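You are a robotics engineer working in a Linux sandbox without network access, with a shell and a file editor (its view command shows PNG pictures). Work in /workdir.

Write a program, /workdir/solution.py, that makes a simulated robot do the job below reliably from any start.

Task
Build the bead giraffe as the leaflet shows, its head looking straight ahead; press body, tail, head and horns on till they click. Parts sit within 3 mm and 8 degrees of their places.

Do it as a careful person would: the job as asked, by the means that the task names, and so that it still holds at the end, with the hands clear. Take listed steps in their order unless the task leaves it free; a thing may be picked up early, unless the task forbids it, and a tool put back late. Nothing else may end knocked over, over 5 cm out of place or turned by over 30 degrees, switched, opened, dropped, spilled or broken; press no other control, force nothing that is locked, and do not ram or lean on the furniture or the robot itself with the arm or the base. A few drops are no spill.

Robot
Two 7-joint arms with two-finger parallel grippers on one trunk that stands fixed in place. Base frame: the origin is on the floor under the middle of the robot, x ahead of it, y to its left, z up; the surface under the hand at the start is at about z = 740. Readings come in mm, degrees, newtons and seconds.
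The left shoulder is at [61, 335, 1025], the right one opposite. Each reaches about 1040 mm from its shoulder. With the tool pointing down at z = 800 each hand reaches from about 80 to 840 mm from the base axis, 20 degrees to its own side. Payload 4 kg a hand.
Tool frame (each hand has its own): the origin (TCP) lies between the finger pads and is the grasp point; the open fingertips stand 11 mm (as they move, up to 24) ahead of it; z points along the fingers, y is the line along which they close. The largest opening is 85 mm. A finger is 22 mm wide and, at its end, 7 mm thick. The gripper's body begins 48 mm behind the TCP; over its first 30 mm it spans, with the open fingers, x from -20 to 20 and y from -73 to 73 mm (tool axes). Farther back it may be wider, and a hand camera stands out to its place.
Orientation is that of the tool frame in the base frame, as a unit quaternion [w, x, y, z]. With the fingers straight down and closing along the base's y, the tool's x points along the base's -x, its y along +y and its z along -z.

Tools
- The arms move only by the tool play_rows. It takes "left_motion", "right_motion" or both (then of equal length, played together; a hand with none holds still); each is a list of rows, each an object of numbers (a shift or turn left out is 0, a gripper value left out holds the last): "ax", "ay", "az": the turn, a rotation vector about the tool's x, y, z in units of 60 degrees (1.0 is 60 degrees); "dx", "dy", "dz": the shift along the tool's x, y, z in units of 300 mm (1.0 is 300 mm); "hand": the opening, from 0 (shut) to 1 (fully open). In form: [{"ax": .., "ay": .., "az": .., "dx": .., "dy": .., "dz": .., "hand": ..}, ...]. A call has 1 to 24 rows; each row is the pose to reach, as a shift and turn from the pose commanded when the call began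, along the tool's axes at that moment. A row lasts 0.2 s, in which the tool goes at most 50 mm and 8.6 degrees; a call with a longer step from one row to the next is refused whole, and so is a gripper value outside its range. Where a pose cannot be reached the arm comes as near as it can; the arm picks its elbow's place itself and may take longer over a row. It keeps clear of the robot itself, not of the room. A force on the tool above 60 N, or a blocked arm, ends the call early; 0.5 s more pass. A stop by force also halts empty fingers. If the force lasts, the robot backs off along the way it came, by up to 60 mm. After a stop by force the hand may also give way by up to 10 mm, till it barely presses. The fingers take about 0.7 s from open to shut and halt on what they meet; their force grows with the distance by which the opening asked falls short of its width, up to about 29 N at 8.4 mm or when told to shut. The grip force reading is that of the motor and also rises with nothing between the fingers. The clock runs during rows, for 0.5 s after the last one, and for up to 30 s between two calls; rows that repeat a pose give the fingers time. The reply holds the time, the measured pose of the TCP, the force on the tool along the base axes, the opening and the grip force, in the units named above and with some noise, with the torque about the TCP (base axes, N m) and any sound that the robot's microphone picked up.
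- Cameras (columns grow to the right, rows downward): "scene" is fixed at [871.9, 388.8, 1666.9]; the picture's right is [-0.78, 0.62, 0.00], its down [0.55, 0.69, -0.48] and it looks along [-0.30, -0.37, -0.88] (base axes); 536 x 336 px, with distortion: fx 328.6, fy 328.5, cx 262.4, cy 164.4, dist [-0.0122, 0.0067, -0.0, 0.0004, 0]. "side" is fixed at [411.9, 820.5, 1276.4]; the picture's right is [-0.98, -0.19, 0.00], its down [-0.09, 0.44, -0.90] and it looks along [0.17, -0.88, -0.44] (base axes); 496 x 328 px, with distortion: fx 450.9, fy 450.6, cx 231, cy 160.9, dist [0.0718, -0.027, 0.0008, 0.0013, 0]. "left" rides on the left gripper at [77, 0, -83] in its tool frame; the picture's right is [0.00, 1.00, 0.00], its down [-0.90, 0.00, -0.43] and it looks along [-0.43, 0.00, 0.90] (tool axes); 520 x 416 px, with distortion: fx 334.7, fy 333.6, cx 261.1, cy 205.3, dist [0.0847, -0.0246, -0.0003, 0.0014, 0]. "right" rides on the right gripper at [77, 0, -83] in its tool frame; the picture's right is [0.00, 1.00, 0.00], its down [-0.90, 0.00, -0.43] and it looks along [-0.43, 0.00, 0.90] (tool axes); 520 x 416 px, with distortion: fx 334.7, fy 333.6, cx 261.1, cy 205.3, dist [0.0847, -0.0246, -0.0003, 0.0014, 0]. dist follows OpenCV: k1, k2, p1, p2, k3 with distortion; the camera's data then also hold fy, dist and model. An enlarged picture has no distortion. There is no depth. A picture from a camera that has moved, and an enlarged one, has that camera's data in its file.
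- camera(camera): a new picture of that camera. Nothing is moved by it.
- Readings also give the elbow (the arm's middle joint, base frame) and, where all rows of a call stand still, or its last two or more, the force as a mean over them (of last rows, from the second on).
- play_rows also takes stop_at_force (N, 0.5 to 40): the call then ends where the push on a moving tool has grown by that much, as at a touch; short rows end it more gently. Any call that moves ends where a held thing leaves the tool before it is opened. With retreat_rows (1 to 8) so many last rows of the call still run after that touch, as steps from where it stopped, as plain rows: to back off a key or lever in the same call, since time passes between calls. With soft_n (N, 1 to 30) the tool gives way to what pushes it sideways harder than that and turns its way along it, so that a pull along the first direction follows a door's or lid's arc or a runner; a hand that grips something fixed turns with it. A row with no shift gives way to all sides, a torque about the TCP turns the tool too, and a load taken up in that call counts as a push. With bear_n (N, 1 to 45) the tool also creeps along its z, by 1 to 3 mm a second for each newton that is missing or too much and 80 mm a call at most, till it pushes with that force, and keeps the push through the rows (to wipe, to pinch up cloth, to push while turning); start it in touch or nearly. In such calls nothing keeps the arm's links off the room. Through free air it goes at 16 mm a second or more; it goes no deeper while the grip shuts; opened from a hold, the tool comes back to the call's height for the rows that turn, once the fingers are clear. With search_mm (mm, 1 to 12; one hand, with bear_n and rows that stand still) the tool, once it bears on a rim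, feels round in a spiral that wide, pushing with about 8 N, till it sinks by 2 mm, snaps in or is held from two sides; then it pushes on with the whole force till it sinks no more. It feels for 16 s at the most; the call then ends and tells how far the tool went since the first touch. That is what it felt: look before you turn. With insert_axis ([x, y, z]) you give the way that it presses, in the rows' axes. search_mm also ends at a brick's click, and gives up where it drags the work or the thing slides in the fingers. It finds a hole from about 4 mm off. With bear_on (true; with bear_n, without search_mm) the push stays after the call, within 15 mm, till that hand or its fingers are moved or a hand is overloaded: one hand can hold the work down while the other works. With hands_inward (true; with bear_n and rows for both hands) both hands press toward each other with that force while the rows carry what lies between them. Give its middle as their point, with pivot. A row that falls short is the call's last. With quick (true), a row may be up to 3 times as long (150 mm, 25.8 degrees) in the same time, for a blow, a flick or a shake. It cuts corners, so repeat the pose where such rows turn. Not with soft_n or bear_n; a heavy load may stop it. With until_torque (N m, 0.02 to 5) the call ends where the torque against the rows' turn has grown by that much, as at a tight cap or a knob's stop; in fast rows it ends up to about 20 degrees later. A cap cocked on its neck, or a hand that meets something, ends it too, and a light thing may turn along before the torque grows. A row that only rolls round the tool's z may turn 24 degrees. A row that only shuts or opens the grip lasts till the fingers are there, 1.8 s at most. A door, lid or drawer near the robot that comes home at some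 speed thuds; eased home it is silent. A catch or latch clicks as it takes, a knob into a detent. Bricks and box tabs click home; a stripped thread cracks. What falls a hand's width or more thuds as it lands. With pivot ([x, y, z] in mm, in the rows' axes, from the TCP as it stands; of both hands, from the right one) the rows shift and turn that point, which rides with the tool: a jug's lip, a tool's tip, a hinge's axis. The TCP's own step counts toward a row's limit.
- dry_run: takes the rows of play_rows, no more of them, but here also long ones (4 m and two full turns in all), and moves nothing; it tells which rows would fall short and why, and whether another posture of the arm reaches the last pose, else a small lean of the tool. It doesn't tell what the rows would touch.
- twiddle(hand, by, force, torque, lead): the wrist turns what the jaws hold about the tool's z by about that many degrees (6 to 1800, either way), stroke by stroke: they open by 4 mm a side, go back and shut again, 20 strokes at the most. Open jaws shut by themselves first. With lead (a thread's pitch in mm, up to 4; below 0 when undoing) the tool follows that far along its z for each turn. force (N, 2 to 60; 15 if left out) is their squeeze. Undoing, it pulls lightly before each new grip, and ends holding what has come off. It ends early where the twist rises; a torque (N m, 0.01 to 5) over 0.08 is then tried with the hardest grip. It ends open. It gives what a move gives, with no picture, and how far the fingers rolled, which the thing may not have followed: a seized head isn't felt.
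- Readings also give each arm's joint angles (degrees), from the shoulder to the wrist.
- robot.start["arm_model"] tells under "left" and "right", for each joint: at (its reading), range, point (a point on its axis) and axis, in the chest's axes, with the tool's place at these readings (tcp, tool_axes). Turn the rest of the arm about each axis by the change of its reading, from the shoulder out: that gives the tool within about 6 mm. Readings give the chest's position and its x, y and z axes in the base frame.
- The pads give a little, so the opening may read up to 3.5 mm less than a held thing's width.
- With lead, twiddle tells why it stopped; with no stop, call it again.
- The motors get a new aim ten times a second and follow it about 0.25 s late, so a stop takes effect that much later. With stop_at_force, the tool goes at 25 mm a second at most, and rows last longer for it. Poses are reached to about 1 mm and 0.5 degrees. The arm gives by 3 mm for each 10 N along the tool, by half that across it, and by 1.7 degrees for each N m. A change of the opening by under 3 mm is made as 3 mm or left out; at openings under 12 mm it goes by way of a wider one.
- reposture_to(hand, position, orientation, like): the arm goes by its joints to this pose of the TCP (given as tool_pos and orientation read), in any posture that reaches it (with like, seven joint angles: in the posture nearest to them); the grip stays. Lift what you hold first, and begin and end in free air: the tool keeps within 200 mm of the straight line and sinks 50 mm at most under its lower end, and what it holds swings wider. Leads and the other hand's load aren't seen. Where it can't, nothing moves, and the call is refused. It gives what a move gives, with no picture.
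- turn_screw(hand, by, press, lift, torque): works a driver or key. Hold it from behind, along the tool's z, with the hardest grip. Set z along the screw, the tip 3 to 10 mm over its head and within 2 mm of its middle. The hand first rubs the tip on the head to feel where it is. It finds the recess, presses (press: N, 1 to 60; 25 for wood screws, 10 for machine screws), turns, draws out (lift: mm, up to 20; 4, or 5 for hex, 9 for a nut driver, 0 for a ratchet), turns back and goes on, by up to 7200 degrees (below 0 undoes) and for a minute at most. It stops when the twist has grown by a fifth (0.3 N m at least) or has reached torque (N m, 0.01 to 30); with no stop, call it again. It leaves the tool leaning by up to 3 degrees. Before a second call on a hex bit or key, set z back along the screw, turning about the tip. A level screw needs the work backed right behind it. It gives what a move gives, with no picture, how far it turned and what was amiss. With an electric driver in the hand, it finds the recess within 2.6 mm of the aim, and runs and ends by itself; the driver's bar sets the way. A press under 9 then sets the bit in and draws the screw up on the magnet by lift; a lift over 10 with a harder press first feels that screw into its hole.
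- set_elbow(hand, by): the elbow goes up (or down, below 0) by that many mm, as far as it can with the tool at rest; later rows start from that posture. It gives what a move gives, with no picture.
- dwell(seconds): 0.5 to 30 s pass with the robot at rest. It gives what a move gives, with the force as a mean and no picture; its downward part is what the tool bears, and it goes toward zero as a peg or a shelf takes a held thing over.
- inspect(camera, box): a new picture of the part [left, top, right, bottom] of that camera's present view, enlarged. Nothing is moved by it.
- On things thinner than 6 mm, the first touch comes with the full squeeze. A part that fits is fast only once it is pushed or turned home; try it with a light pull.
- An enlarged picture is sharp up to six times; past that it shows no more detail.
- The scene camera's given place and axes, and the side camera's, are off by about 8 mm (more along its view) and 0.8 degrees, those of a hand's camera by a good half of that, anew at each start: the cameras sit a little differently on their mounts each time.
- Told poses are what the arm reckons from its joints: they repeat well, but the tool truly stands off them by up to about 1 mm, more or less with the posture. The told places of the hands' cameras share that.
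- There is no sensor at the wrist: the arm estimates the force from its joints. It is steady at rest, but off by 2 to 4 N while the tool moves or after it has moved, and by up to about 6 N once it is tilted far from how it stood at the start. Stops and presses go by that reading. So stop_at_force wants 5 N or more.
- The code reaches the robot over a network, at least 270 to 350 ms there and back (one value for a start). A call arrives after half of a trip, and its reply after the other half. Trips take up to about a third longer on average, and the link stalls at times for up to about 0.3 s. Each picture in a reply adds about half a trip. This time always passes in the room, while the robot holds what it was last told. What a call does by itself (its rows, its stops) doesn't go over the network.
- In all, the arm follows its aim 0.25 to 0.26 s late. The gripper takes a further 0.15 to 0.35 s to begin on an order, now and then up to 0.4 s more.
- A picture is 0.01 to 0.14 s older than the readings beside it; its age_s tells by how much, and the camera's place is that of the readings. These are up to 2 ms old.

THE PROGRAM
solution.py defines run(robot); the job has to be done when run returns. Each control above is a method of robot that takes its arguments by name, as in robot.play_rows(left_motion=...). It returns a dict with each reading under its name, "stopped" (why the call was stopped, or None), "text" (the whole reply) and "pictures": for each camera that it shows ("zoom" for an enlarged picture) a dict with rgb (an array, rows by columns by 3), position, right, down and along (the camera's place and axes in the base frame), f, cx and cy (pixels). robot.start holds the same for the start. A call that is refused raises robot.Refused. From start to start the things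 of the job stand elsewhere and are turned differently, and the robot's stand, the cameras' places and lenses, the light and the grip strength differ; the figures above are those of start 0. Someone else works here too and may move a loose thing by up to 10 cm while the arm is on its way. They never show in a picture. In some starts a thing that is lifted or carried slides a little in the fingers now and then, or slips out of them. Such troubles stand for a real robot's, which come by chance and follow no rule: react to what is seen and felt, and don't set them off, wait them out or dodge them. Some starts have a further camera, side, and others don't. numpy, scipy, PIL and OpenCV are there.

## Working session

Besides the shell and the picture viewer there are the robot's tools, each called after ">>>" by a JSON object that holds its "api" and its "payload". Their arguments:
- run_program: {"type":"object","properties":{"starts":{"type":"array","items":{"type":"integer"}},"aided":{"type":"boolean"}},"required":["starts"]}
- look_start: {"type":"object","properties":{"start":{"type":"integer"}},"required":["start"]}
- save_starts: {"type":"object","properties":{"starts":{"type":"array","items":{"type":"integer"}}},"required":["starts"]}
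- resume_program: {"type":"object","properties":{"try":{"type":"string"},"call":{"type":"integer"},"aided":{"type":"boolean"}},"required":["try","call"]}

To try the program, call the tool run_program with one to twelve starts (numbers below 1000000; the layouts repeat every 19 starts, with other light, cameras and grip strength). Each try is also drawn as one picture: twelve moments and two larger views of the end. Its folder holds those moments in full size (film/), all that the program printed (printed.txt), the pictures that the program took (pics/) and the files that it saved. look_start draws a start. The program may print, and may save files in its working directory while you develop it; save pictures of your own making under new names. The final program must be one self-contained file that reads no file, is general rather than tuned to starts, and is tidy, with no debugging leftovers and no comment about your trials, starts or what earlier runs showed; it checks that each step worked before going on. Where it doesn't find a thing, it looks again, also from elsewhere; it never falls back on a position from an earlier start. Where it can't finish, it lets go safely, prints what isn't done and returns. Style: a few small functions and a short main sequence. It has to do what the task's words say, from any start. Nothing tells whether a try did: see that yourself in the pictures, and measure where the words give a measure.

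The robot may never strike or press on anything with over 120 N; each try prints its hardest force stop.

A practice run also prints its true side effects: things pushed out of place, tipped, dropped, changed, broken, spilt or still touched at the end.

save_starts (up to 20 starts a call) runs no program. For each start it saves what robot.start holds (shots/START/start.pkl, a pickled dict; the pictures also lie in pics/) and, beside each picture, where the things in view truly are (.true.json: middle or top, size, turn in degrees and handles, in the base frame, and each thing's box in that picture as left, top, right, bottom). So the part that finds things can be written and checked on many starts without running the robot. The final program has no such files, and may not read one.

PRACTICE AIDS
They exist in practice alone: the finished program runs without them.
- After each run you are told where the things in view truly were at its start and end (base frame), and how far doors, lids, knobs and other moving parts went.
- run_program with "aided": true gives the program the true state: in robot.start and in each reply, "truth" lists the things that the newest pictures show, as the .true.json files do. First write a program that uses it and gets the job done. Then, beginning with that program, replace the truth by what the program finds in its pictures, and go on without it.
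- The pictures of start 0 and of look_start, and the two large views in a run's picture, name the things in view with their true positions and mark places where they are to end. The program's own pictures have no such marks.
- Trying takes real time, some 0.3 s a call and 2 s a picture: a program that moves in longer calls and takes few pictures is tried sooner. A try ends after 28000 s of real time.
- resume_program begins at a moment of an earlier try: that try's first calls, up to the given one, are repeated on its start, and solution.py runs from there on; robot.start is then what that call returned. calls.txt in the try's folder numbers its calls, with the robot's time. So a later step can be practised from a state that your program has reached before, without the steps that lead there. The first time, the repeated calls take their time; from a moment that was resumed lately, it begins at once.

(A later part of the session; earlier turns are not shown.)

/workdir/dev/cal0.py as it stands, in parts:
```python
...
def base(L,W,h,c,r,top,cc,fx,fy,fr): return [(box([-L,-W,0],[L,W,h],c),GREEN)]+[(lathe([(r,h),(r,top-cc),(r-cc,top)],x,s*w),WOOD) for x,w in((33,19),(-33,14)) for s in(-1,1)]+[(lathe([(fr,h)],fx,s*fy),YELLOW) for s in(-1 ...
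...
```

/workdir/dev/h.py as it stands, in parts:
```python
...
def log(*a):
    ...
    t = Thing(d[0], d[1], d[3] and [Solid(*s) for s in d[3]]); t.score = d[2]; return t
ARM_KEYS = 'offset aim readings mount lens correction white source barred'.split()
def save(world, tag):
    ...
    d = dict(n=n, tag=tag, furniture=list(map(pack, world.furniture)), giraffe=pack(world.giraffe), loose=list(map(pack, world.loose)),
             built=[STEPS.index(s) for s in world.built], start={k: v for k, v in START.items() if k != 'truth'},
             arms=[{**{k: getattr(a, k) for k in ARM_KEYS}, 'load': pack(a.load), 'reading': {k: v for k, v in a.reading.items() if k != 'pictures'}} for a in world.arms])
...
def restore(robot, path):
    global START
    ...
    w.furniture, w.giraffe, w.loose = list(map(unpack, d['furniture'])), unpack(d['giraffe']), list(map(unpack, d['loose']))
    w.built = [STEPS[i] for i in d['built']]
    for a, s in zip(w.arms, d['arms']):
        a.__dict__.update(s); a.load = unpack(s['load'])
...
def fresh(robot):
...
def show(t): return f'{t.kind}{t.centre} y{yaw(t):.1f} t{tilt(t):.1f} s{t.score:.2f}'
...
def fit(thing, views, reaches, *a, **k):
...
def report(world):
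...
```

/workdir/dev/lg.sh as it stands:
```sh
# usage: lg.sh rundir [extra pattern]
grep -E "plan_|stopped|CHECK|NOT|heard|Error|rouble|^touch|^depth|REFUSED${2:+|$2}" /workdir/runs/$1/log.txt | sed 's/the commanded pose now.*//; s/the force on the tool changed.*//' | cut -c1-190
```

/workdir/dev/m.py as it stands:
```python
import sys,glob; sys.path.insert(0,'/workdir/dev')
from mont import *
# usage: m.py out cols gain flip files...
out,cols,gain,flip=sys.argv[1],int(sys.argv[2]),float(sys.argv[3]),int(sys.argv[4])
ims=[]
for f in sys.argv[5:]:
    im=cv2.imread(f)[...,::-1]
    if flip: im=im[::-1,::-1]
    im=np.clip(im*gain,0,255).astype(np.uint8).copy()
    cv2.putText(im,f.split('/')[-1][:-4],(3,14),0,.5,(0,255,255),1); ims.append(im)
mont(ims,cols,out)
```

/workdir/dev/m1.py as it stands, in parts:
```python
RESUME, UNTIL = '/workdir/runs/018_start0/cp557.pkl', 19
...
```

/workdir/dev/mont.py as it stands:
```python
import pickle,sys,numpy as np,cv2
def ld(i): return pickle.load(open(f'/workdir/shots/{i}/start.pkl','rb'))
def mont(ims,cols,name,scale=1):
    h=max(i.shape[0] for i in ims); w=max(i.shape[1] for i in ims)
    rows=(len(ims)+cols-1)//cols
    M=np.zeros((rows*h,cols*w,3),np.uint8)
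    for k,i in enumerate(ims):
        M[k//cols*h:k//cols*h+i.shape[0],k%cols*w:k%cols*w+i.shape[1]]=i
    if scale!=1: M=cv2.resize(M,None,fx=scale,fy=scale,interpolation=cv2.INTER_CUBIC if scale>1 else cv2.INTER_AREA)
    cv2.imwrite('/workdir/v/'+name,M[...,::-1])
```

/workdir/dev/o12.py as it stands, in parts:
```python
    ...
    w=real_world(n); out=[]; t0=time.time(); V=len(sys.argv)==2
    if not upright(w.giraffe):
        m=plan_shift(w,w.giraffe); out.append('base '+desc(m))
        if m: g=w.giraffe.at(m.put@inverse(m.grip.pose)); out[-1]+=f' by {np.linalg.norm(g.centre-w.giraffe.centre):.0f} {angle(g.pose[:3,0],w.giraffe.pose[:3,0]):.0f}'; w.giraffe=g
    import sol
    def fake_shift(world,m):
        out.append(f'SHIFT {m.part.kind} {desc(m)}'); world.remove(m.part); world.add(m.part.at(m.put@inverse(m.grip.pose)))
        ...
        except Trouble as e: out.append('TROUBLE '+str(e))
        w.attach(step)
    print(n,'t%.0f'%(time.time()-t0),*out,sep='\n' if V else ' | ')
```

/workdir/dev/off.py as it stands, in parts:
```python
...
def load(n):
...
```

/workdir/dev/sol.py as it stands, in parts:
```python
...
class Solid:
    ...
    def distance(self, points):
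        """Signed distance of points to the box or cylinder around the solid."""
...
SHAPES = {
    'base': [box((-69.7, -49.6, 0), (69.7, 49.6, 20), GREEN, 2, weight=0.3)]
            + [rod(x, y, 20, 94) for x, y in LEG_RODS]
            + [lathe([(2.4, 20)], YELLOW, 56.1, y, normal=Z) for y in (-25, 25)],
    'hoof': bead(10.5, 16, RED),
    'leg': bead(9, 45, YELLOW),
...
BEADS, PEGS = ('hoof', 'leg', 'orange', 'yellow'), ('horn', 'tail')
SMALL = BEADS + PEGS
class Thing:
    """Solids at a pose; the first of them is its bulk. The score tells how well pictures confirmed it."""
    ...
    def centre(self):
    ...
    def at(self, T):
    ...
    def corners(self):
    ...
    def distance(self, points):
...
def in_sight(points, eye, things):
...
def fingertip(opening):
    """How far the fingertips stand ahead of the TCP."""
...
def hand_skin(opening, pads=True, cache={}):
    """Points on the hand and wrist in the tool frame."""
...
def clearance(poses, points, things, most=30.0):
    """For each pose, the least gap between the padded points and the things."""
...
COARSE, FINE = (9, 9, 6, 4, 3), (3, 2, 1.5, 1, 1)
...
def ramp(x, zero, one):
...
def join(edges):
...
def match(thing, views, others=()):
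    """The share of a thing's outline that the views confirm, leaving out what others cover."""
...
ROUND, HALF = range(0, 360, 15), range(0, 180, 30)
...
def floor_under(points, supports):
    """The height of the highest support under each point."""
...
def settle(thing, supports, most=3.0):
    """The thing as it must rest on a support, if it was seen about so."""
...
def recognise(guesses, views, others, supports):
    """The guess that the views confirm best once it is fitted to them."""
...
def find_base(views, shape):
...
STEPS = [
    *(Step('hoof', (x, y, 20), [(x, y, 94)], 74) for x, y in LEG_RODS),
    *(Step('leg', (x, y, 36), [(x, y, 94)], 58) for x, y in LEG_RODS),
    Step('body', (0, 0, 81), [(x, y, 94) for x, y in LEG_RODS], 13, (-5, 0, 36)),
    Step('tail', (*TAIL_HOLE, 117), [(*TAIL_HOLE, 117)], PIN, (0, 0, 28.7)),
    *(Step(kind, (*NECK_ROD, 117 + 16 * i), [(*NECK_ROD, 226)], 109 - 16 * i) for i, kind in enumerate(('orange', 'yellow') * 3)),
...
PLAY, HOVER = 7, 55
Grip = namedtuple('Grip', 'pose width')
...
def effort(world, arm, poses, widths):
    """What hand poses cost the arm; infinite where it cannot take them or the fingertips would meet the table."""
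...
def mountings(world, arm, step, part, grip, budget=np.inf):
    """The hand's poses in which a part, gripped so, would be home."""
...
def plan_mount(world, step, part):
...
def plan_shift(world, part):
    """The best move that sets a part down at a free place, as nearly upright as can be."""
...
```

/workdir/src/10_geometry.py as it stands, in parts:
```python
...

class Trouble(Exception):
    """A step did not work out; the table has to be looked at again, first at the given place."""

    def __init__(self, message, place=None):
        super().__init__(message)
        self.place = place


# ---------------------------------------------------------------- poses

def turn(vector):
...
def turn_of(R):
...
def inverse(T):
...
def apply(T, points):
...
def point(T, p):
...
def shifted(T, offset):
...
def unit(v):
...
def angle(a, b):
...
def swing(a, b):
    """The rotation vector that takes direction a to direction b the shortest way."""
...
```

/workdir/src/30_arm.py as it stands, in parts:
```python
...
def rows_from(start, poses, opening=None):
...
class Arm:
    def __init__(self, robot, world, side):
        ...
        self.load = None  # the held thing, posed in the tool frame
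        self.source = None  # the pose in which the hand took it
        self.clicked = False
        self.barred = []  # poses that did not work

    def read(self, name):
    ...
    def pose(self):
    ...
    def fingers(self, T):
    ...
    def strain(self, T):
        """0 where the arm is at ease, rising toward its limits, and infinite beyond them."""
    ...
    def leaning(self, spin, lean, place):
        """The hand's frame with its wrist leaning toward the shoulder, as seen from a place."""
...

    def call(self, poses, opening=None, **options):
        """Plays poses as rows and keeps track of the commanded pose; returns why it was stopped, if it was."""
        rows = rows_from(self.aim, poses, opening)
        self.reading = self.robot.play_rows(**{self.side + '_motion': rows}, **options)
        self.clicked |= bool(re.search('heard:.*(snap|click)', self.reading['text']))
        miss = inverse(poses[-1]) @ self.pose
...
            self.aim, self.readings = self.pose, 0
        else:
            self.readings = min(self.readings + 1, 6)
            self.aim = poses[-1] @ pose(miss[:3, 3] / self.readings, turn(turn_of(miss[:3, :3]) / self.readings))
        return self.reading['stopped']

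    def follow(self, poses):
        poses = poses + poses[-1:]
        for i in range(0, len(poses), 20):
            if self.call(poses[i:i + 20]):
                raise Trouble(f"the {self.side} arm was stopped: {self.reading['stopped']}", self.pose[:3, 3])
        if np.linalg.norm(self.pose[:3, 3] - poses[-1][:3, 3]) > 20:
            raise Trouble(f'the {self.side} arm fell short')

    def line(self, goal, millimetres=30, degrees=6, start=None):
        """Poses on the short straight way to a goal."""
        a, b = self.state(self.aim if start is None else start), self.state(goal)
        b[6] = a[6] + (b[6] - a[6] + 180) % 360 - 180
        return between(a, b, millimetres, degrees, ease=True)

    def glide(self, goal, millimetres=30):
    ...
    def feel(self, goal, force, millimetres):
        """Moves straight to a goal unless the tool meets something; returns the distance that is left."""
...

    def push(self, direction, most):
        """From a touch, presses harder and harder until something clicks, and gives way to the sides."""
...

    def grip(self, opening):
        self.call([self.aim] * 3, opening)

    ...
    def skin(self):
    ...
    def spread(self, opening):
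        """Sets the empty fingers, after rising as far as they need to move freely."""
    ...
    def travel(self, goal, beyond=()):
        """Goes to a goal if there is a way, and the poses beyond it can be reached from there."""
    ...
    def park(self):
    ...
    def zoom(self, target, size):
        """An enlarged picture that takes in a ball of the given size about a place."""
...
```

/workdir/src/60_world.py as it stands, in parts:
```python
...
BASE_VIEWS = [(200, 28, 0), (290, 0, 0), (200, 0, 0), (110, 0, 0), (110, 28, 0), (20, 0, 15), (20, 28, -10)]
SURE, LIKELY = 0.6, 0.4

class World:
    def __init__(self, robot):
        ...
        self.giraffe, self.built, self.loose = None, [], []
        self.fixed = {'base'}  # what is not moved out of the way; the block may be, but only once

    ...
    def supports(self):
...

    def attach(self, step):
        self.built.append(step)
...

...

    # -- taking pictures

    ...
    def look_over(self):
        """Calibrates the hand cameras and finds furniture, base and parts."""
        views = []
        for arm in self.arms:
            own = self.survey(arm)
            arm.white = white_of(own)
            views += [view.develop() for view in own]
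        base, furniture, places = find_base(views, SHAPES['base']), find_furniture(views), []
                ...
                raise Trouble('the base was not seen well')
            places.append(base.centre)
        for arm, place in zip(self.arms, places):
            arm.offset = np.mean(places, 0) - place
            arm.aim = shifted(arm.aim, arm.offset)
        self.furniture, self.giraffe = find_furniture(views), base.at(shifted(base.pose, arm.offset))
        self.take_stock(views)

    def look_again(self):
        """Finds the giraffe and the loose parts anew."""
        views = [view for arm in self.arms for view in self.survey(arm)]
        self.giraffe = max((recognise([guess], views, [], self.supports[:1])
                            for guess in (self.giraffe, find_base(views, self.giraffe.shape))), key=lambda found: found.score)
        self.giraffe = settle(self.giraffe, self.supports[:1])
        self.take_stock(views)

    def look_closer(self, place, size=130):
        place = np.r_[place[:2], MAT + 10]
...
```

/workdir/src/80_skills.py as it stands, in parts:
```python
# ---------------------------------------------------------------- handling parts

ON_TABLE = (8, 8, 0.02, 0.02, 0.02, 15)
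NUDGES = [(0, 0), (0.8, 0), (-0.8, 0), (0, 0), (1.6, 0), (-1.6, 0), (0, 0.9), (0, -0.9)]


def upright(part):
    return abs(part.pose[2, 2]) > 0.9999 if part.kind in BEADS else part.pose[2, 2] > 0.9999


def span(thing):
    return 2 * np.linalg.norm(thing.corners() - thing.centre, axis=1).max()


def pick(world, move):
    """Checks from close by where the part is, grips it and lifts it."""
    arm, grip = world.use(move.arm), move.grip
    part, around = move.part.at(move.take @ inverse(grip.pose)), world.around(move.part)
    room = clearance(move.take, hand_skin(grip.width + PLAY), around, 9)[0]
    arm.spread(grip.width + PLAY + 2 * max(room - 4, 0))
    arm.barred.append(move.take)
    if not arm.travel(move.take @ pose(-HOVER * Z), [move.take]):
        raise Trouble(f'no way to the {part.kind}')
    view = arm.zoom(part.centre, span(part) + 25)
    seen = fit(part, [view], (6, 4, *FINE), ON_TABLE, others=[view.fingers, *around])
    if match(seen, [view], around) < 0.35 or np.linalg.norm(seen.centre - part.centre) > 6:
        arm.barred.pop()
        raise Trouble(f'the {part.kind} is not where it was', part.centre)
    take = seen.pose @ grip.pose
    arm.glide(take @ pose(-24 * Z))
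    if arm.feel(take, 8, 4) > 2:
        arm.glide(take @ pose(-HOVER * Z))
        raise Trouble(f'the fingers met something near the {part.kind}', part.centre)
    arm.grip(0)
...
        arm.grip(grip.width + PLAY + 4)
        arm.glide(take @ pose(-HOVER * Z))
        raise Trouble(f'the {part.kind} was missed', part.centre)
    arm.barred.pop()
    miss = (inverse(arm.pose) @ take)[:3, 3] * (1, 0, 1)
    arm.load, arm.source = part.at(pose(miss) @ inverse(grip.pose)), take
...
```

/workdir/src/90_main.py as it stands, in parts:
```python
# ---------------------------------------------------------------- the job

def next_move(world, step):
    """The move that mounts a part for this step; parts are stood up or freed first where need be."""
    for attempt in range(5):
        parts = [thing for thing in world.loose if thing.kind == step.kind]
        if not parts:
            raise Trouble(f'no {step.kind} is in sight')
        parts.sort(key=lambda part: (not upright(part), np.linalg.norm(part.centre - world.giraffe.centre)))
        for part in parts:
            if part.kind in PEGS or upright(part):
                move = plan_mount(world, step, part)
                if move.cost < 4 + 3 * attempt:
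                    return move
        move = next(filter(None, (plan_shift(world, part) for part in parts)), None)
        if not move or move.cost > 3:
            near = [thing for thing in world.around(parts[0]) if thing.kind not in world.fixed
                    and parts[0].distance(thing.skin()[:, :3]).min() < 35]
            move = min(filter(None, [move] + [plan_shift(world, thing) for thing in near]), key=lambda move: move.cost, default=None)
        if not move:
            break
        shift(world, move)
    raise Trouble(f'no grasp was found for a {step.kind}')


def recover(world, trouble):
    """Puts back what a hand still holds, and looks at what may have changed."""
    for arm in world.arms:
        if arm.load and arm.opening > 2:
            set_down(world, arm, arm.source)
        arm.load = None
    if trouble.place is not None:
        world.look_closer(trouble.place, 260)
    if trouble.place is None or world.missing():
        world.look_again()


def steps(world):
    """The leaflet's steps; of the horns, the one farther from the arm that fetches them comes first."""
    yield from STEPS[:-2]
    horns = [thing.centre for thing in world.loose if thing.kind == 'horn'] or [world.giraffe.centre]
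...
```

```bash
cd /workdir; python3 - <<'EOF'
s=open('src/30_arm.py').read()
s=s.replace("        self.clicked = False\n","")
a=s.index("    def call("); b=s.index("    def line(")
s=s[:a]+'''    def call(self, poses, opening=None, **options):
        """Plays poses as rows and keeps track of the commanded pose; returns why it was stopped, if it was."""
        try:
            self.reading = self.robot.play_rows(**{self.side + '_motion': rows_from(self.aim, poses, opening)}, **options)
        except self.robot.Refused as refusal:
            raise Trouble(f'a move was refused: {refusal}')
        self.world.clicked |= bool(re.search('heard:.*(snap|click)', self.reading['text']))
        miss = inverse(poses[-1]) @ self.pose
        if self.reading['stopped'] or np.linalg.norm(miss[:3, 3]) > 2.5:
            self.aim, self.readings = self.pose, 0
        else:
            self.readings = min(self.readings + 1, 6)
            self.aim = poses[-1] @ pose(miss[:3, 3] / self.readings, turn(turn_of(miss[:3, :3]) / self.readings))
        if self.load and self.opening < self.width - 3.5:
            raise Trouble(f'the {self.load.kind} slipped', self.pose[:3, 3])
        return self.reading['stopped']

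    def follow(self, poses):
        poses = poses + poses[-1:]
        for i in range(0, len(poses), 20):
            if self.call(poses[i:i + 20]):
                raise Trouble(f"the {self.side} arm was stopped: {self.reading['stopped']}", self.pose[:3, 3])
        if np.linalg.norm(self.pose[:3, 3] - poses[-1][:3, 3]) > 20:
            raise Trouble(f'the {self.side} arm fell short')

'''+s[b:]
a=s.index("    def push("); b=s.index("    def grip(")
s=s[:a]+'''    def push(self, most, lowest):
        """From a touch, presses straight down, harder and harder, until something clicks or a force or height is reached."""
        idle, start, goal = self.read('contact_force'), self.pose, self.aim
        for _ in range(16):
            force, drift = self.read('contact_force') - idle, self.pose[:3, 3] - start[:3, 3]
            if self.world.clicked or force[2] > most or self.pose[2, 3] < lowest:
                break
            goal = shifted(goal, (0.15 * force - 0.8 * drift) * (1, 1, 0) - 3.2 * Z)
            if self.call([goal] * 3):
                break
            self.aim = goal

'''+s[b:]
s=s.replace('''        self.source = None  # the pose in which the hand took it
''','''        self.source, self.width = None, 0  # the hand's pose and opening when it took that thing
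''')
open('src/30_arm.py','w').write(s)

s=open('src/60_world.py').read()
s=s.replace('''        self.fixed = {''','''        self.busy = self.arms[0]
        self.clicked = False  # whether the part that was put on last has been heard to click
        self.fixed = {''')
a=s.index("    def attach("); b=s.index("    # -- taking pictures")
s=s[:a]+'''    def model(self, steps):
        """The giraffe as it is after these steps."""
        parts = [solid.shifted(step.seat) for step in steps for solid in SHAPES[step.kind]]
        return Thing('base', self.giraffe.pose, SHAPES['base'] + parts)

    def record(self, steps):
        self.built, self.giraffe = steps, self.model(steps)

    def use(self, arm):
        """Gets the other arm out of the way."""
        self.arms[arm is self.arms[0]].park()
        self.busy = arm
        return arm

'''+s[b:]
s=s.replace('''        views = []
        for arm in self.arms:
            own = self.survey(arm)
''','''        views = []
        for arm in self.arms:
            arm.correction = np.eye(4)
            own = self.survey(arm)
''')
s=s.replace('''            places.append(base.centre)
''','''            places.append(base.centre)
        if np.linalg.norm(places[0] - places[1]) > 6:
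            raise Trouble('the base has moved')
''')
s=s.replace('''        self.giraffe = max((recognise([guess], views, [], self.supports[:1])
                            for guess in (self.giraffe, find_base(views, self.giraffe.shape))), key=lambda found: found.score)
        self.giraffe = settle(self.giraffe, self.supports[:1])
''','''        guesses = [find_base(views, SHAPES['base'])] if self.giraffe is None else [self.giraffe, find_base(views, self.giraffe.shape)]
        found = max((recognise([guess], views, [], self.supports[:1]) for guess in guesses), key=lambda thing: thing.score)
        if found.score < DOUBTFUL:
            raise Trouble('the giraffe is not in sight')
        self.giraffe = settle(found, self.supports[:1])
''')
s=s.replace("SURE, LIKELY = 0.6, 0.4","SURE, LIKELY, DOUBTFUL = 0.6, 0.4, 0.25")
open('src/60_world.py','w').write(s)

open('src/80_skills.py','w').write('''# ---------------------------------------------------------------- handling parts

ON_TABLE = (8, 8, 0.02, 0.02, 0.02, 15)
NUDGES = [(0, 0), (0, 0), (0.8, 0), (-0.8, 0), (0, 0.9), (0, -0.9), (1.6, 0), (-1.6, 0)]


def span(thing):
    return 2 * np.linalg.norm(thing.corners() - thing.centre, axis=1).max()


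def pick(world, move):
    """Checks from close by where the part is, grips it and lifts it."""
    arm, grip = world.use(move.arm), move.grip
    part, around = move.part.at(move.take @ inverse(grip.pose)), world.around(move.part)
    room = clearance(move.take, hand_skin(grip.width + PLAY), around, 9)[0]
    arm.spread(grip.width + PLAY + 2 * max(room - 4, 0))
    arm.barred.append(move.take)
    if not arm.travel(move.take @ pose(-HOVER * Z), [move.take]):
        raise Trouble(f'there is no way to the {part.kind}', look=False)
    view = arm.zoom(part.centre, span(part) + 25)
    seen = fit(part, [view], (6, 4, *FINE), ON_TABLE, others=[view.fingers, *around])
    if match(seen, [view], around) < 0.35 or np.linalg.norm(seen.centre - part.centre) > 6:
        raise Trouble(f'the {part.kind} is not where it was', part.centre)
    take = seen.pose @ grip.pose
    arm.glide(take @ pose(-24 * Z))
    if arm.feel(take, 8, 4) > 2.5:
        arm.glide(take @ pose(-HOVER * Z))
        raise Trouble(f'the fingers met something near the {part.kind}', part.centre)
    arm.grip(0)
    if not -5 < arm.opening - grip.width < 3:
        arm.grip(grip.width + PLAY + 4)
        arm.glide(take @ pose(-HOVER * Z))
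        raise Trouble(f'the {part.kind} was missed', part.centre)
    arm.barred.pop()
    miss = (inverse(arm.pose) @ take)[:3, 3] * (1, 0, 1)
    arm.load, arm.source, arm.width = part.at(pose(miss) @ inverse(grip.pose)), take, arm.opening
    world.remove(move.part)
    arm.glide(shifted(take, 25 * Z), 10)


def let_go(arm):
    arm.load = None
    arm.grip(arm.opening + PLAY + 3)


def set_down(world, arm, put):
    """Lowers the held part at a pose of the hand until it stands, and leaves it there."""
    if not arm.travel(shifted(put, 25 * Z), [put]):
        arm.barred.append(put)
        raise Trouble(f'there is no way to set the {arm.load.kind} down', look=False)
    arm.glide(shifted(put, 14 * Z), 10)
    arm.feel(shifted(put, -2.5 * Z), 6, 1.5)
    part = arm.held(arm.pose)
    arm.glide(arm.pose)
    let_go(arm)
    world.add(part)
    arm.glide(arm.aim @ pose(-HOVER * Z), 15)


def shift(world, move):
    pick(world, move)
    set_down(world, move.arm, move.put)


def seating(world, arm, step, near):
    """The hand's pose near a given one in which the held part would be home."""
    goal = world.giraffe.pose @ pose(step.seat)
    if arm.load.kind in SMALL:
        held = (near @ arm.load.pose)[:3, :3]
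        goal[:3, :3] = turn(swing(held[:, 2], goal[:3, 2])) @ held
    return goal @ inverse(arm.load.pose)


def raised(world, T, height):
    return shifted(T, height * world.giraffe.pose[:3, 2])


def lookout(world, arm, step, home):
    """A pose above the seat from which the camera sees the part's mates past part and fingers."""
    mates = apply(world.giraffe.pose, step.mates)
    points = np.concatenate([mates + 6 * axis for axis in (X, Y, -X, -Y, 0 * Z)])
    away = unit((mates.mean(0) - point(home, arm.mount[:3, 3])) * (1, 1, 0))
    poses = [shifted(raised(world, home, step.entry + up), back * away)
             for up, back in sorted(itertools.product((22, 32, 45), (0, 12, 25, 40, 60, 80)), key=sum)]
    poses = [T for T in poses if np.isfinite(arm.strain(T)) and clearance(T, arm.skin(), world.obstacles())[0] > 5] or poses
    return max(poses, key=lambda T: in_sight(points, point(T, arm.mount[:3, 3]), [arm.held(T), arm.fingers(T)]).sum())


def sight_load(world, arm):
    """Measures how the part lies in the fingers; its height counts as known unless it has clearly slid."""
    held = arm.held(arm.pose)
    view = arm.zoom(held.centre, span(held) + 22)
    across = arm.pose[:3, 1]
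    axes, hiding = np.c_[np.cross(across, Z), across, Z], [view.fingers, world.giraffe]
    slid = fit(held, [view], (*COARSE, 2), (0.7, 0.5, 3, 1, 5, 1), axes, hiding)
    start = slid if abs(slid.centre[2] - held.centre[2]) > 2.5 else held.at(shifted(slid.pose, held.centre - slid.centre))
    held = fit(start, [view], (4, *FINE), (1, 1, 0.02, 0.7, 2, 0.7), axes, hiding)
    if match(held, [view]) < DOUBTFUL:
        raise Trouble(f'the {held.kind} has slid in the fingers', arm.source[:3, 3])
    arm.load = held.at(inverse(arm.pose) @ held.pose)


def sight_mates(world, arm, step):
    """Measures where the part's mates are; the camera's errors are much the same as for the part, and cancel."""
    mates, hiding = apply(world.giraffe.pose, step.mates), [arm.fingers(arm.pose), arm.held(arm.pose)]
    wide = arm.zoom(mates.mean(0) - 25 * Z, 170)
    giraffe = fit(world.giraffe, [wide], COARSE + FINE[:3], (8, 8, 0.02, 0.02, 0.02, 4), others=hiding + world.around(world.giraffe))
    if match(giraffe, [wide], hiding) < DOUBTFUL:
        raise Trouble('the giraffe is not where it was')
    near = arm.zoom(apply(giraffe.pose, step.mates).mean(0), 50 + np.ptp(mates, axis=0).max())
    world.giraffe = fit(giraffe, [near], FINE, (2, 2, 0.02, 0.02, 0.02, 0.5), others=hiding, focus=np.array(step.mates))


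def engage(world, arm, step):
    """Lowers the held part onto its rods or into its hole; returns the hand's pose for the part being home."""
    for _, home in mountings(world, arm, step, arm.load, Grip(inverse(arm.load.pose), arm.opening + 2))[:4]:
        if arm.travel(lookout(world, arm, step, home), [raised(world, home, step.entry - 9)]):
            break
        arm.barred.append(raised(world, home, step.entry))
    else:
        raise Trouble(f'there is no way to bring the {step.kind} to its place', look=False)
    for along, across in NUDGES:
        sight_load(world, arm)
        sight_mates(world, arm, step)
        home = seating(world, arm, step, home)
        aim = shifted(home, along * unit(np.cross(home[:3, 1], Z)) + across * home[:3, 1])
        rim = raised(world, aim, step.entry)[2, 3]
        arm.glide(raised(world, aim, step.entry + 20), 15)
        arm.glide(raised(world, aim, step.entry + 5), 8)
        arm.feel(raised(world, aim, step.entry - 8), 6, 1)
        early = arm.pose[2, 3] - rim
        if step.kind == 'head' and early < 0.3:  # its socket is snug from the mouth on
            arm.push(22, aim[2, 3])
        log('depth', step.kind, (along, across), round(-early, 1), round(rim - arm.pose[2, 3], 1))
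        if arm.pose[2, 3] < rim - 4:
            return aim
        arm.load = arm.load.at(shifted(arm.load.pose, -0.8 * (early - 0.3) * aim[2, :3]))
        arm.glide(raised(world, aim, step.entry + 20), 10)
        arm.glide(lookout(world, arm, step, seating(world, arm, step, home)), 15)
    raise Trouble(f'the {step.kind} would not go on', arm.source[:3, 3])


def lowest_release(world, arm, step, home):
    """How far above its seat a bead has to be let go for the hand to stay clear."""
    heights = np.arange(step.entry - 8, 0.5, -2.0)
    gaps = clearance([raised(world, home, height) for height in heights], hand_skin(arm.opening + PLAY + 3), world.obstacles(), 5)
    return heights[max(np.minimum.accumulate(gaps > 2).sum() - 1, 0)]


def mount(world, step, move):
    """Fetches a part, puts it on as far as it goes easily, and lets go of it."""
    arm, world.clicked = move.arm, False
    pick(world, move)
    home = engage(world, arm, step)
    if not step.press:
        arm.feel(raised(world, home, lowest_release(world, arm, step, home)), 12, 5)
    elif step.kind != 'head':
        arm.feel(home, 10, 2)
    arm.glide(arm.pose)
    let_go(arm)
    world.record(world.built + [step])
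    arm.glide(raised(world, home, step.entry + 25), 15)


def press(world, arm, step):
    """Presses a part home with the shut fingertips."""
    top = point(world.giraffe.pose, np.add(step.seat, step.press))
    poses = np.array([pose(top, arm.leaning(spin, lean, top)) @ pose(-fingertip(0) * Z) for spin in ROUND for lean in (0, 8, 16)])
    gaps = clearance(poses + pose(6 * Z) - pose(), hand_skin(0, pads=False), world.obstacles(), 20)
    costs = effort(world, arm, poses, 0) + angle(poses[:, :3, 2], -Z) / 10 + 3 * ramp(gaps, 20, 0) ** 2
    arm.spread(0)
    for touch in poses[np.argsort(costs)[:6]]:
        if arm.travel(shifted(touch, 30 * Z), [touch]):
            break
    else:
        raise Trouble(f'there is no way to press the {step.kind}')
    arm.glide(shifted(touch, 13 * Z), 8)
    arm.feel(shifted(touch, -4 * Z), 6, 1)
    log('touch', arm.pose[:3, 3] - touch[:3, 3])
    arm.push(48, touch[2, 3] - 3)
    log('touch', arm.pose[:3, 3] - touch[:3, 3], arm.read('contact_force'))
    arm.glide(shifted(touch, 30 * Z), 10)


def in_place(world, arm, step):
    """Whether the camera finds a step's part at its seat, from where it is or from one of the sides."""
    rest = world.model([other for other in world.built if other is not step])
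    part = Thing(step.kind, rest.pose @ pose(step.seat))

    def score(view):
        return match(fit(part, [view], (4, *FINE), (1, 1, 0.5, 0.3, 0.3, 1), others=[view.fingers, rest]), [view], [rest])

    size = span(part) + 30
    return score(arm.zoom(part.centre, size)) > SURE or any(
        score(view) > LIKELY for spin in (20, 110, 200) for view in world.orbit(arm, part.centre, size, 220, [(spin, 28, 0)]))


''')
open('src/90_main.py','w').write('''# ---------------------------------------------------------------- the job

def upright(part):
    return abs(part.pose[2, 2]) > 0.9999 if part.kind in BEADS else part.pose[2, 2] > 0.9999


def make_way(world, parts):
    """Shifts one of the parts, or else something that hems the first of them in."""
    move = next(filter(None, (plan_shift(world, part) for part in parts)), None)
    if not move or move.cost > 3:
        near = [thing for thing in world.around(parts[0])
                if thing.kind not in world.fixed and parts[0].distance(thing.skin()[:, :3]).min() < 35]
        move = min(filter(None, [move] + [plan_shift(world, thing) for thing in near]), key=lambda move: move.cost, default=None)
    if not move:
        raise Trouble(f'no grasp was found for the {parts[0].kind}', parts[0].centre)
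    shift(world, move)


def next_move(world, step):
    """The move that mounts a part for this step; parts are stood up or freed first where need be."""
    for attempt in range(5):
        parts = [thing for thing in world.loose if thing.kind == step.kind]
        if not parts:
            raise Trouble(f'no {step.kind} is in sight')
        parts.sort(key=lambda part: (not upright(part), np.linalg.norm(part.centre - world.giraffe.centre)))
        for part in parts:
            if part.kind in PEGS or upright(part):
                move = plan_mount(world, step, part)
                if move.cost < 4 + 3 * attempt:
                    return move
        make_way(world, parts)
    raise Trouble(f'no good grasp was found for the {step.kind}', parts[0].centre)


def firm(world):
    """Whether the base lies flat and is borne wherever parts are pressed on."""
    points = apply(world.giraffe.pose, list(itertools.product((-48, 44), (-15, 15), (0,))))
    return upright(world.giraffe) and np.abs(floor_under(points, world.supports[:1]) - points[:, 2]).max() < 2


def prepare(world):
    """Finds everything, and makes the base stand firm."""
    if not world.calibrated:
        world.look_over()
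    for _ in range(3):
        if firm(world):
            return
        make_way(world, [world.giraffe])
        world.look_at_giraffe()
    raise Trouble('the base does not stand firm')


def steps(world):
    """The leaflet's steps, with the horns in the order that leaves the easier way to the second one."""
    def hindrance(order):
        trial, horn = copy.copy(world), Thing('horn', pose())
        trial.record(world.built + order[:1])
        grip = Grip(pose((19, 0, 16), np.c_[Z, Y, -X]), 12)
        return min((cost for cost, _ in mountings(trial, arm, order[1], horn, grip)), default=np.inf)

    yield from STEPS[:-2]
    place = np.mean([thing.centre for thing in world.loose if thing.kind == 'horn'] or [world.giraffe.centre], 0)
    arm = min(world.arms, key=lambda arm: np.linalg.norm(arm.shoulder - place))
    yield from min(STEPS[-2:], STEPS[:-3:-1], key=hindrance)


def build(world, step):
    """Puts a step's part on, presses it home if it has to click, and checks that it sits."""
    if step not in world.built:
        mount(world, step, next_move(world, step))
    if step.press and not world.clicked:
        press(world, world.busy, step)
    if not in_place(world, world.busy, step):
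        world.record(world.built[:-1])
        world.look_again()
        if not world.missing()[step.kind]:
            raise Trouble(f'the {step.kind} came off again', look=False)
        world.record(world.built + [step])
        raise Trouble(f'the {step.kind} was not seen to sit', look=False)
    if step.press and not world.clicked:
        raise Trouble(f'the {step.kind} did not click', look=False)


def empty_hands(world):
    """Puts back what a hand still holds."""
    for arm in world.arms:
        if arm.load:
            arm.width = 0
            arm.grip(0)
            if arm.opening > 2:
                set_down(world, arm, arm.source)
        arm.load = None


def recover(world, trouble):
    empty_hands(world)
    if trouble.look and world.calibrated:
        if trouble.place is not None and world.giraffe:
            world.look_closer(trouble.place, 260)
        if trouble.place is None or world.missing() or not world.giraffe:
            world.look_again()


def persist(world, task, *arguments):
    """Tries a task a few times, looking again after each setback; returns the last one if none of the tries worked."""
    trouble = None
    for _ in range(6):
        try:
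            if trouble:
                recover(world, trouble)
            task(world, *arguments)
        except Trouble as setback:
            trouble = setback
            log('TROUBLE', trouble)
        else:
            for arm in world.arms:
                arm.barred.clear()
            return None
    return trouble


def withdraw(world):
    empty_hands(world)
    for arm in sorted(world.arms, key=lambda arm: arm is not world.busy):
        arm.park()


def assemble(world):
    """Builds the giraffe as far as it can; yields what is amiss."""
    trouble = persist(world, prepare)
    if not trouble:
        for step in steps(world):
            trouble = persist(world, build, step)
            if step not in world.built:
                break
            if trouble:
                yield trouble
        else:
            return
    yield trouble
    yield 'not put on: ' + ', '.join(step.kind for step in STEPS if step not in world.built)


def run(robot):
    world = World(robot)
    faults = [*assemble(world), persist(world, withdraw)]
    print('; '.join(f'Not done: {fault}' for fault in faults if fault) or 'The giraffe is built.')
''')
s=open('src/10_geometry.py').read()
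a=s.index("class Trouble"); b=s.index("# ---------------------------------------------------------------- poses")
s=s[:a]+'''class Trouble(Exception):
    """Something did not work out. As a rule the table has to be looked at again, first at the given place."""

    def __init__(self, message, place=None, look=True):
        super().__init__(message)
        self.place, self.look = place, look


'''+s[b:]
open('src/10_geometry.py','w').write(s)
s=open('src/60_world.py').read()
s=s.replace("        self.busy = self.arms[0]\n","        self.busy, self.calibrated = self.arms[0], False\n")
s=s.replace('''base.at(shifted(base.pose, arm.offset))
        self.take_stock(views)
''','''base.at(shifted(base.pose, arm.offset))
        self.calibrated = True
        self.take_stock(views)
''')
s=s.replace('''    def look_closer(''','''    def look_at_giraffe(self):
        views = self.orbit(self.busy, self.giraffe.centre + 37 * Z, 170, 270, BASE_VIEWS[2::2])
        found = recognise([self.giraffe], views, self.loose, self.supports[:1])
        if found.score < LIKELY:
            raise Trouble('the base is not where it was')
        self.giraffe = settle(found, self.supports[:1])

    def look_closer(''')
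open('src/60_world.py','w').write(s)

s=open('dev/h.py').read()
s=s.replace("white source barred'","white source barred width'")
s=s.replace("built=[STEPS.index(s) for s in world.built],","built=[STEPS.index(s) for s in world.built], misc={k: getattr(world, k) for k in ('fixed', 'clicked', 'calibrated')}, busy=world.arms.index(world.busy),")
s=s.replace("    w.built = [STEPS[i] for i in d['built']]\n","    w.built = [STEPS[i] for i in d['built']]; w.__dict__.update(d.get('misc', dict(calibrated=True))); w.busy = w.arms[d.get('busy', 1)]\n")
s+='''_persist = persist
def persist(world, task, *a):
    if task is build and a[0] in world.built: return None
    if task is prepare and world.built: return None
    if task is build and len(world.built) >= UNTIL: return Trouble('stop')
    r = _persist(world, task, *a)
    if task is not withdraw and world.giraffe: save(world, f'{len(world.built)} {a[0].kind if a else "prepared"}')
    return r
_take_stock = World.take_stock
def take_stock(self, views):
    _take_stock(self, views); report(self); save(self, 'looked')
World.take_stock = take_stock
_look_closer = World.look_closer
def look_closer(self, place, size=130):
    before = list(self.loose); _look_closer(self, place, size)
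    log('CLOSER', place, size, 'out', [show(t) for t in before if t not in self.loose], 'in', [show(t) for t in self.loose if t not in before])
World.look_closer = look_closer
def run(robot):
    t0 = time.time()
    world = restore(robot, RESUME) if RESUME else fresh(robot)
    try:
        faults = [*assemble(world), persist(world, withdraw)]
        print('; '.join(f'Not done: {fault}' for fault in faults if fault) or 'The giraffe is built.')
    except Exception:
        log(traceback.format_exc()); print(traceback.format_exc()[-300:])
    import resource
    log('END real', round(time.time() - t0), 'cpu', round(time.process_time()), 'MB', resource.getrusage(0).ru_maxrss // 1000)
'''
open('dev/h.py','w').write(s)
s=open('dev/o12.py').read().replace("w.attach(step)","w.record(w.built+[step])").replace("if not upright(w.giraffe):","if not firm(w):").replace("    import sol\n","    import sol; sol.log=print\n")
open('dev/o12.py','w').write(s)
EOF
cat > dev/mk.sh <<'EOF'
# usage: mk.sh [rundir call] [until]
cd /workdir
if [ -n "$2" ]; then echo "RESUME, UNTIL = '/workdir/runs/$1/cp$2.pkl', ${3:-19}" > dev/m1.py; else echo "RESUME, UNTIL = None, ${1:-19}" > dev/m1.py; fi
python3 dev/build.py h.py m1.py
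EOF
sed -i 's/|rouble|/|rouble|TROUBLE|CLOSER|END|/' dev/lg.sh
bash dev/mk.sh 018_start0 557; cd dev; python3 o12.py 1 3 | cut -c1-400
```

```text
1753 lines
1 | t11 | base r c0.9 w34 lean4/0 b37 by 37 4 | SHIFT body r c1.6 w6 lean40/50 b66 | SHIFT horn r c0.2 w12 lean0/0 b48 | SHIFT horn r c0.1 w12 lean0/0 b48 | SHIFT horn r c0.1 w12 lean0/0 b48 | SHIFT horn r c0.1 w12 lean0/0 b48 | SHIFT horn r c0.1 w12 lean0/0 b48 | TROUBLE no good grasp was found for the horn
3 | t45 | base r c2.1 w34 lean0/0 b37 by 113 6 | SHIFT body r c2.0 w6 lean40/50 b13 | SHIFT leg l c2.1 w18 lean40/70 b27 | SHIFT yellow l c0.5 w24 lean16/10 b25
```

>>> {"api": "resume_program", "payload": {"try": "018_start0", "call": 557}}

```text
start 0: the program ran to its end; ended at 1397 s after 145 calls; force stops 0; side effects: none; picture: runs/022_start0/film.png
truly, at the start (base frame, mm): giraffe base middle [535.0, -45.0, 793.0], turned -90.0 degrees; hoof bead middle [395.0, 123.0, 748.0], turned 171.0 degrees; leg bead middle [627.0, 2.0, 768.0], turned 114.0 degrees; hoof bead middle [495.0, -144.0, 754.0], turned -121.0 degrees; leg bead middle [641.0, 53.0, 768.0], turned -108.0 degrees; hoof bead middle [292.0, 116.0, 748.0], turned 31.0 degrees; leg bead middle [609.0, 158.0, 768.0], turned 62.0 degrees; hoof bead middle [561.0, 106.0, 754.0], turned 99.0 degrees; leg bead middle [646.0, 171.0, 768.0], turned 0.0 degrees; neck bead middle [379.0, -2.0, 748.0], turned 77.0 degrees; neck bead middle [384.0, -176.0, 748.0], turned 68.0 degrees; neck bead middle [450.0, 21.0, 751.0], turned -37.0 degrees; neck bead middle [446.0, -127.0, 748.0], turned 168.0 degrees; neck bead middle [598.0, -168.0, 754.0], turned 118.0 degrees; neck bead middle [691.0, -263.0, 754.0], turned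 69.0 degrees; giraffe body middle [713.0, 21.0, 773.0], turned -166.0 degrees
truly, at the end (base frame, mm): giraffe base middle [537.0, -46.0, 793.0], turned -89.0 degrees; hoof bead middle [551.0, -13.0, 774.0], turned 150.0 degrees; leg bead middle [557.0, -79.0, 804.0], turned 139.0 degrees; hoof bead middle [557.0, -79.0, 774.0], turned 100.0 degrees; leg bead middle [519.0, -79.0, 804.0], turned 82.0 degrees; hoof bead middle [523.0, -13.0, 774.0], turned 1.0 degrees; leg bead middle [550.0, -13.0, 804.0], turned -113.0 degrees; hoof bead middle [519.0, -80.0, 774.0], turned -99.0 degrees; leg bead middle [523.0, -13.0, 804.0], turned -90.0 degrees; neck bead middle [538.0, -79.0, 904.0], turned 173.0 degrees; neck bead middle [538.0, -79.0, 920.0], turned 62.0 degrees; neck bead middle [538.0, -79.0, 936.0], turned 83.0 degrees; neck bead middle [538.0, -79.0, 888.0], turned 75.0 degrees; neck bead middle [538.0, -79.0, 872.0], turned 50.0 degrees; neck bead middle [538.0, -79.0, 952.0], turned 76.0 degrees; giraffe body middle [537.0, -46.0, 900.0], turned -89.0 degrees
The giraffe is built.
```

```bash
cd /workdir; d=$(ls runs | tail -1); echo $d; bash dev/lg.sh $d 'fit s' | head -90
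```

```text
022_start0
  plan_mount cpu0 r c0.0 w35 tip[-4.  0.  7.] lean0/0 b36 head[ 694.1 -148.7  760. ] y69.1 t0.0 s0.72
  fit sight_load head[ 538.4 -105.1 1007.8] y-88.7 t0.4 s0.72 moved [ 0.4 -1.  -0.1] [ 0.4 -0.   0.5] match 0.84
  fit sight_load head[ 538.4 -105.1 1007.9] y-88.7 t0.3 s0.72 moved [ 0.4 -0.9  0. ] [-0.2 -0.1 -0. ] match 0.84
  fit sight_mates base[536.9 -46.6 755.9] y-88.9 t0.0 s0.00 moved [ 0.2 -0.7  0. ] [0.  0.  0.2] match 0.73
  fit sight_mates base[537.1 -46.9 755.9] y-88.9 t0.0 s0.00 moved [ 0.2 -0.3  0. ] [-0. -0.  0.] match 0.74
575 t1147 mount>engage>feel r 17 [537.4 -87.7 999.5] F [-2.  -1.6  0.4] o 36.0 stopped in row 16 (right hand): 
581 t1156 mount>engage>push r 3 [537.2 -87.4 990.4] F [-0.7 -1.3 17.4] o 36.0 heard: snap
depth head (0, 0) 2.4 11.5
  fit score head[537.9 -93.6 973.4] y-89.3 t0.0 s0.00 moved [-0.  -0.8  0.5] [ 0.   0.  -0.3] match 0.81
CHECKPOINT 585 17 head
  plan_mount cpu0 NONE
  plan_mount cpu0 r c1.8 w12 tip[-4.5  0.  22. ] lean2/90 b46 horn[ 573.6 -406.7  746.2] y-39.5 t88.0 s0.73
  fit sight_load horn[ 547.8  -80.4 1033.2] y-74.1 t2.8 s0.73 moved [ 0.1 -0.1 -1.4] [-2.4 -0.9  0. ] match 0.73
  fit sight_load horn[ 548.2  -81.3 1034.6] y-74.1 t3.3 s0.73 moved [ 0.5 -1.1 -0. ] [-0.6 -0.1 -0. ] match 0.74
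  fit sight_mates base[537.1 -44.4 755.9] y-90.0 t0.0 s0.00 moved [0.  2.5 0. ] [ 0.   0.  -1.1] match 0.52
  fit sight_mates base[537.4 -44.7 755.9] y-90.0 t0.0 s0.00 moved [ 0.3 -0.3  0. ] [ 0. -0.  0.] match 0.53
604 t1201 mount>engage>feel r 16 [ 553.   -97.7 1019.3] F [-0.4  1.7  4.7] o 12.8 stopped in row 10 (right hand): 
depth horn (0, 0) -1.7 -1.7
  fit sight_load horn[ 546.6  -78.2 1034.8] y-73.7 t0.8 s0.73 moved [ 0.  -0.   0.7] [ 1.2  0.3 -0. ] match 0.77
  fit sight_load horn[ 546.5  -77.8 1034.2] y-73.7 t0.9 s0.73 moved [-0.1  0.4  0. ] [0.1 0.1 0. ] match 0.75
  fit sight_mates base[537.8 -44.2 755.9] y-90.2 t0.0 s0.00 moved [0.5 0.5 0. ] [ 0.   0.  -0.2] match 0.65
  fit sight_mates base[538.  -44.4 755.9] y-90.2 t0.0 s0.00 moved [ 0.2 -0.1  0. ] [ 0.  0. -0.] match 0.68
depth horn (0, 0) 7.4 7.4
622 t1240 build>press>feel r 21 [ 548.6  -78.  1035.4] F [-1.4 -0.3  1.2] o 0.0 stopped in row 20 (right hand): 
touch [ 0.7 -0.   1.8]
627 t1247 build>press>push r 3 [ 550.   -78.1 1033.1] F [-0.4  0.1 20.2] o 0.0 heard: snap
touch [ 2.1 -0.1 -0.5] [-0.4  0.1 20.2]
  fit score horn[ 548.4  -77.3 1003.1] y-90.2 t0.0 s0.00 moved [0.5 0.1 0. ] [-0. -0.  0.] match 0.51
  fit score horn[ 548.9  -78.1 1003.3] y-90.3 t0.0 s0.00 moved [ 1.1 -0.7  0.2] [-0. -0. -0.] match 0.54
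CHECKPOINT 633 18 horn
  plan_mount cpu1 NONE
  plan_shift cpu1 NONE
  plan_shift cpu0 r c0.3 w40 tip[0. 0. 2.] lean0/0 b36 block[ 570.  -300.3  754. ] y-180.0 t0.0 s0.81
  plan_mount cpu0 r c2.3 w12 tip[-2.8  0.  15.5] lean8/80 b39 horn[ 495.2 -290.1  752.2] y100.9 t87.7 s0.73
  fit sight_load horn[ 528.   -77.3 1035.9] y164.7 t1.4 s0.73 moved [ 0.  -0.2  1.7] [ 0.4  1.4 -0. ] match 0.69
  fit sight_load horn[ 528.7  -77.6 1034.2] y164.7 t1.1 s0.73 moved [ 0.7 -0.5 -0. ] [-0.1 -0.3  0. ] match 0.60
  fit sight_mates base[539.1 -46.3 755.9] y-88.3 t0.0 s0.00 moved [ 1.1 -1.9  0. ] [-0.  0.  2.] match 0.55
  fit sight_mates base[539.3 -46.3 755.9] y-88.3 t0.0 s0.00 moved [0.2 0.  0. ] [0. 0. 0.] match 0.55
666 t1330 mount>engage>feel r 16 [ 508.2  -74.1 1015.2] F [0.6 0.1 4.7] o 12.8 stopped in row 12 (right hand): 
depth horn (0, 0) 0.2 0.2
  fit sight_load horn[ 530.3  -78.8 1034.6] y164.7 t1.1 s0.73 moved [ 0.  -0.   0.9] [ 0.4  0.8 -0. ] match 0.65
  fit sight_load horn[ 530.8  -79.1 1033.7] y164.7 t1.1 s0.73 moved [ 0.6 -0.3  0. ] [-0. -0. -0.] match 0.62
  fit sight_mates base[539.  -46.3 755.9] y-87.7 t0.0 s0.00 moved [-0.4 -0.   0. ] [-0.   0.   0.5] match 0.54
  fit sight_mates base[539.1 -46.3 755.9] y-87.7 t0.0 s0.00 moved [0.1 0.  0. ] [-0.  0.  0.] match 0.52
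674 t1342 mount>engage>feel r 17 [ 507.7  -73.5 1014.9] F [-0.3  1.7  4. ] o 12.8 stopped in row 10 (right hand): 
depth horn (0, 0) -0.3 -0.3
  fit sight_load horn[ 530.   -79.7 1034.5] y164.8 t0.8 s0.73 moved [ 0. -0.  0.] [0.4 1.1 0. ] match 0.62
  fit sight_load horn[ 530.   -79.8 1034.5] y164.8 t1.1 s0.73 moved [ 0.  -0.2  0. ] [ 0.   0.2 -0. ] match 0.64
  fit sight_mates base[539.2 -46.4 755.9] y-88.5 t0.0 s0.00 moved [ 0.1 -0.1  0. ] [-0.   0.  -0.7] match 0.51
  fit sight_mates base[539.4 -46.5 755.9] y-88.5 t0.0 s0.00 moved [ 0.2 -0.1  0. ] [-0.  0.  0.] match 0.53
depth horn (0.8, 0) 6.9 6.9
692 t1377 build>press>feel r 20 [ 530.8  -80.5 1035.6] F [-2.3 -1.1  2.6] o 0.0 stopped in row 20 (right hand): 
touch [ 0.5 -0.2  2. ]
694 t1380 build>press>push r 3 [ 530.   -80.4 1034.1] F [-1.3 -1.2  9.3] o 0.0 heard: snap
touch [-0.3 -0.1  0.5] [-1.3 -1.2  9.3]
  fit score horn[ 530.2  -79.7 1003.1] y-88.5 t0.0 s0.00 moved [-0. -0.  0.] [-0.  0. -0.] match 0.04
  fit score horn[ 529.7  -79.4 1003. ] y-88.5 t0.0 s0.00 moved [-0.5  0.3 -0.1] [-0.  0.  0.] match 0.50
CHECKPOINT 700 19 horn
END real 430 cpu 12 MB 139
```

```bash
cd /workdir; ls runs/022_start0/ov | tr '\n' ' '; o=runs/022_start0/ov; python3 dev/m.py a.png 3 1 0 $o/0599.jpg $o/0601.jpg $o/0661.jpg $o/0663.jpg $(ls $o/* | tail -2)
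```

```text
0561.jpg 0570.jpg 0571.jpg 0572.jpg 0585.jpg 0590.jpg 0599.jpg 0600.jpg 0601.jpg 0607.jpg 0608.jpg 0609.jpg 0629.jpg 0633.jpg 0638.jpg 0653.jpg 0661.jpg 0662.jpg 0663.jpg 0669.jpg 0670.jpg 0671.jpg 0677.jpg 0678.jpg 0679.jpg 0696.jpg 0700.jpg 
```

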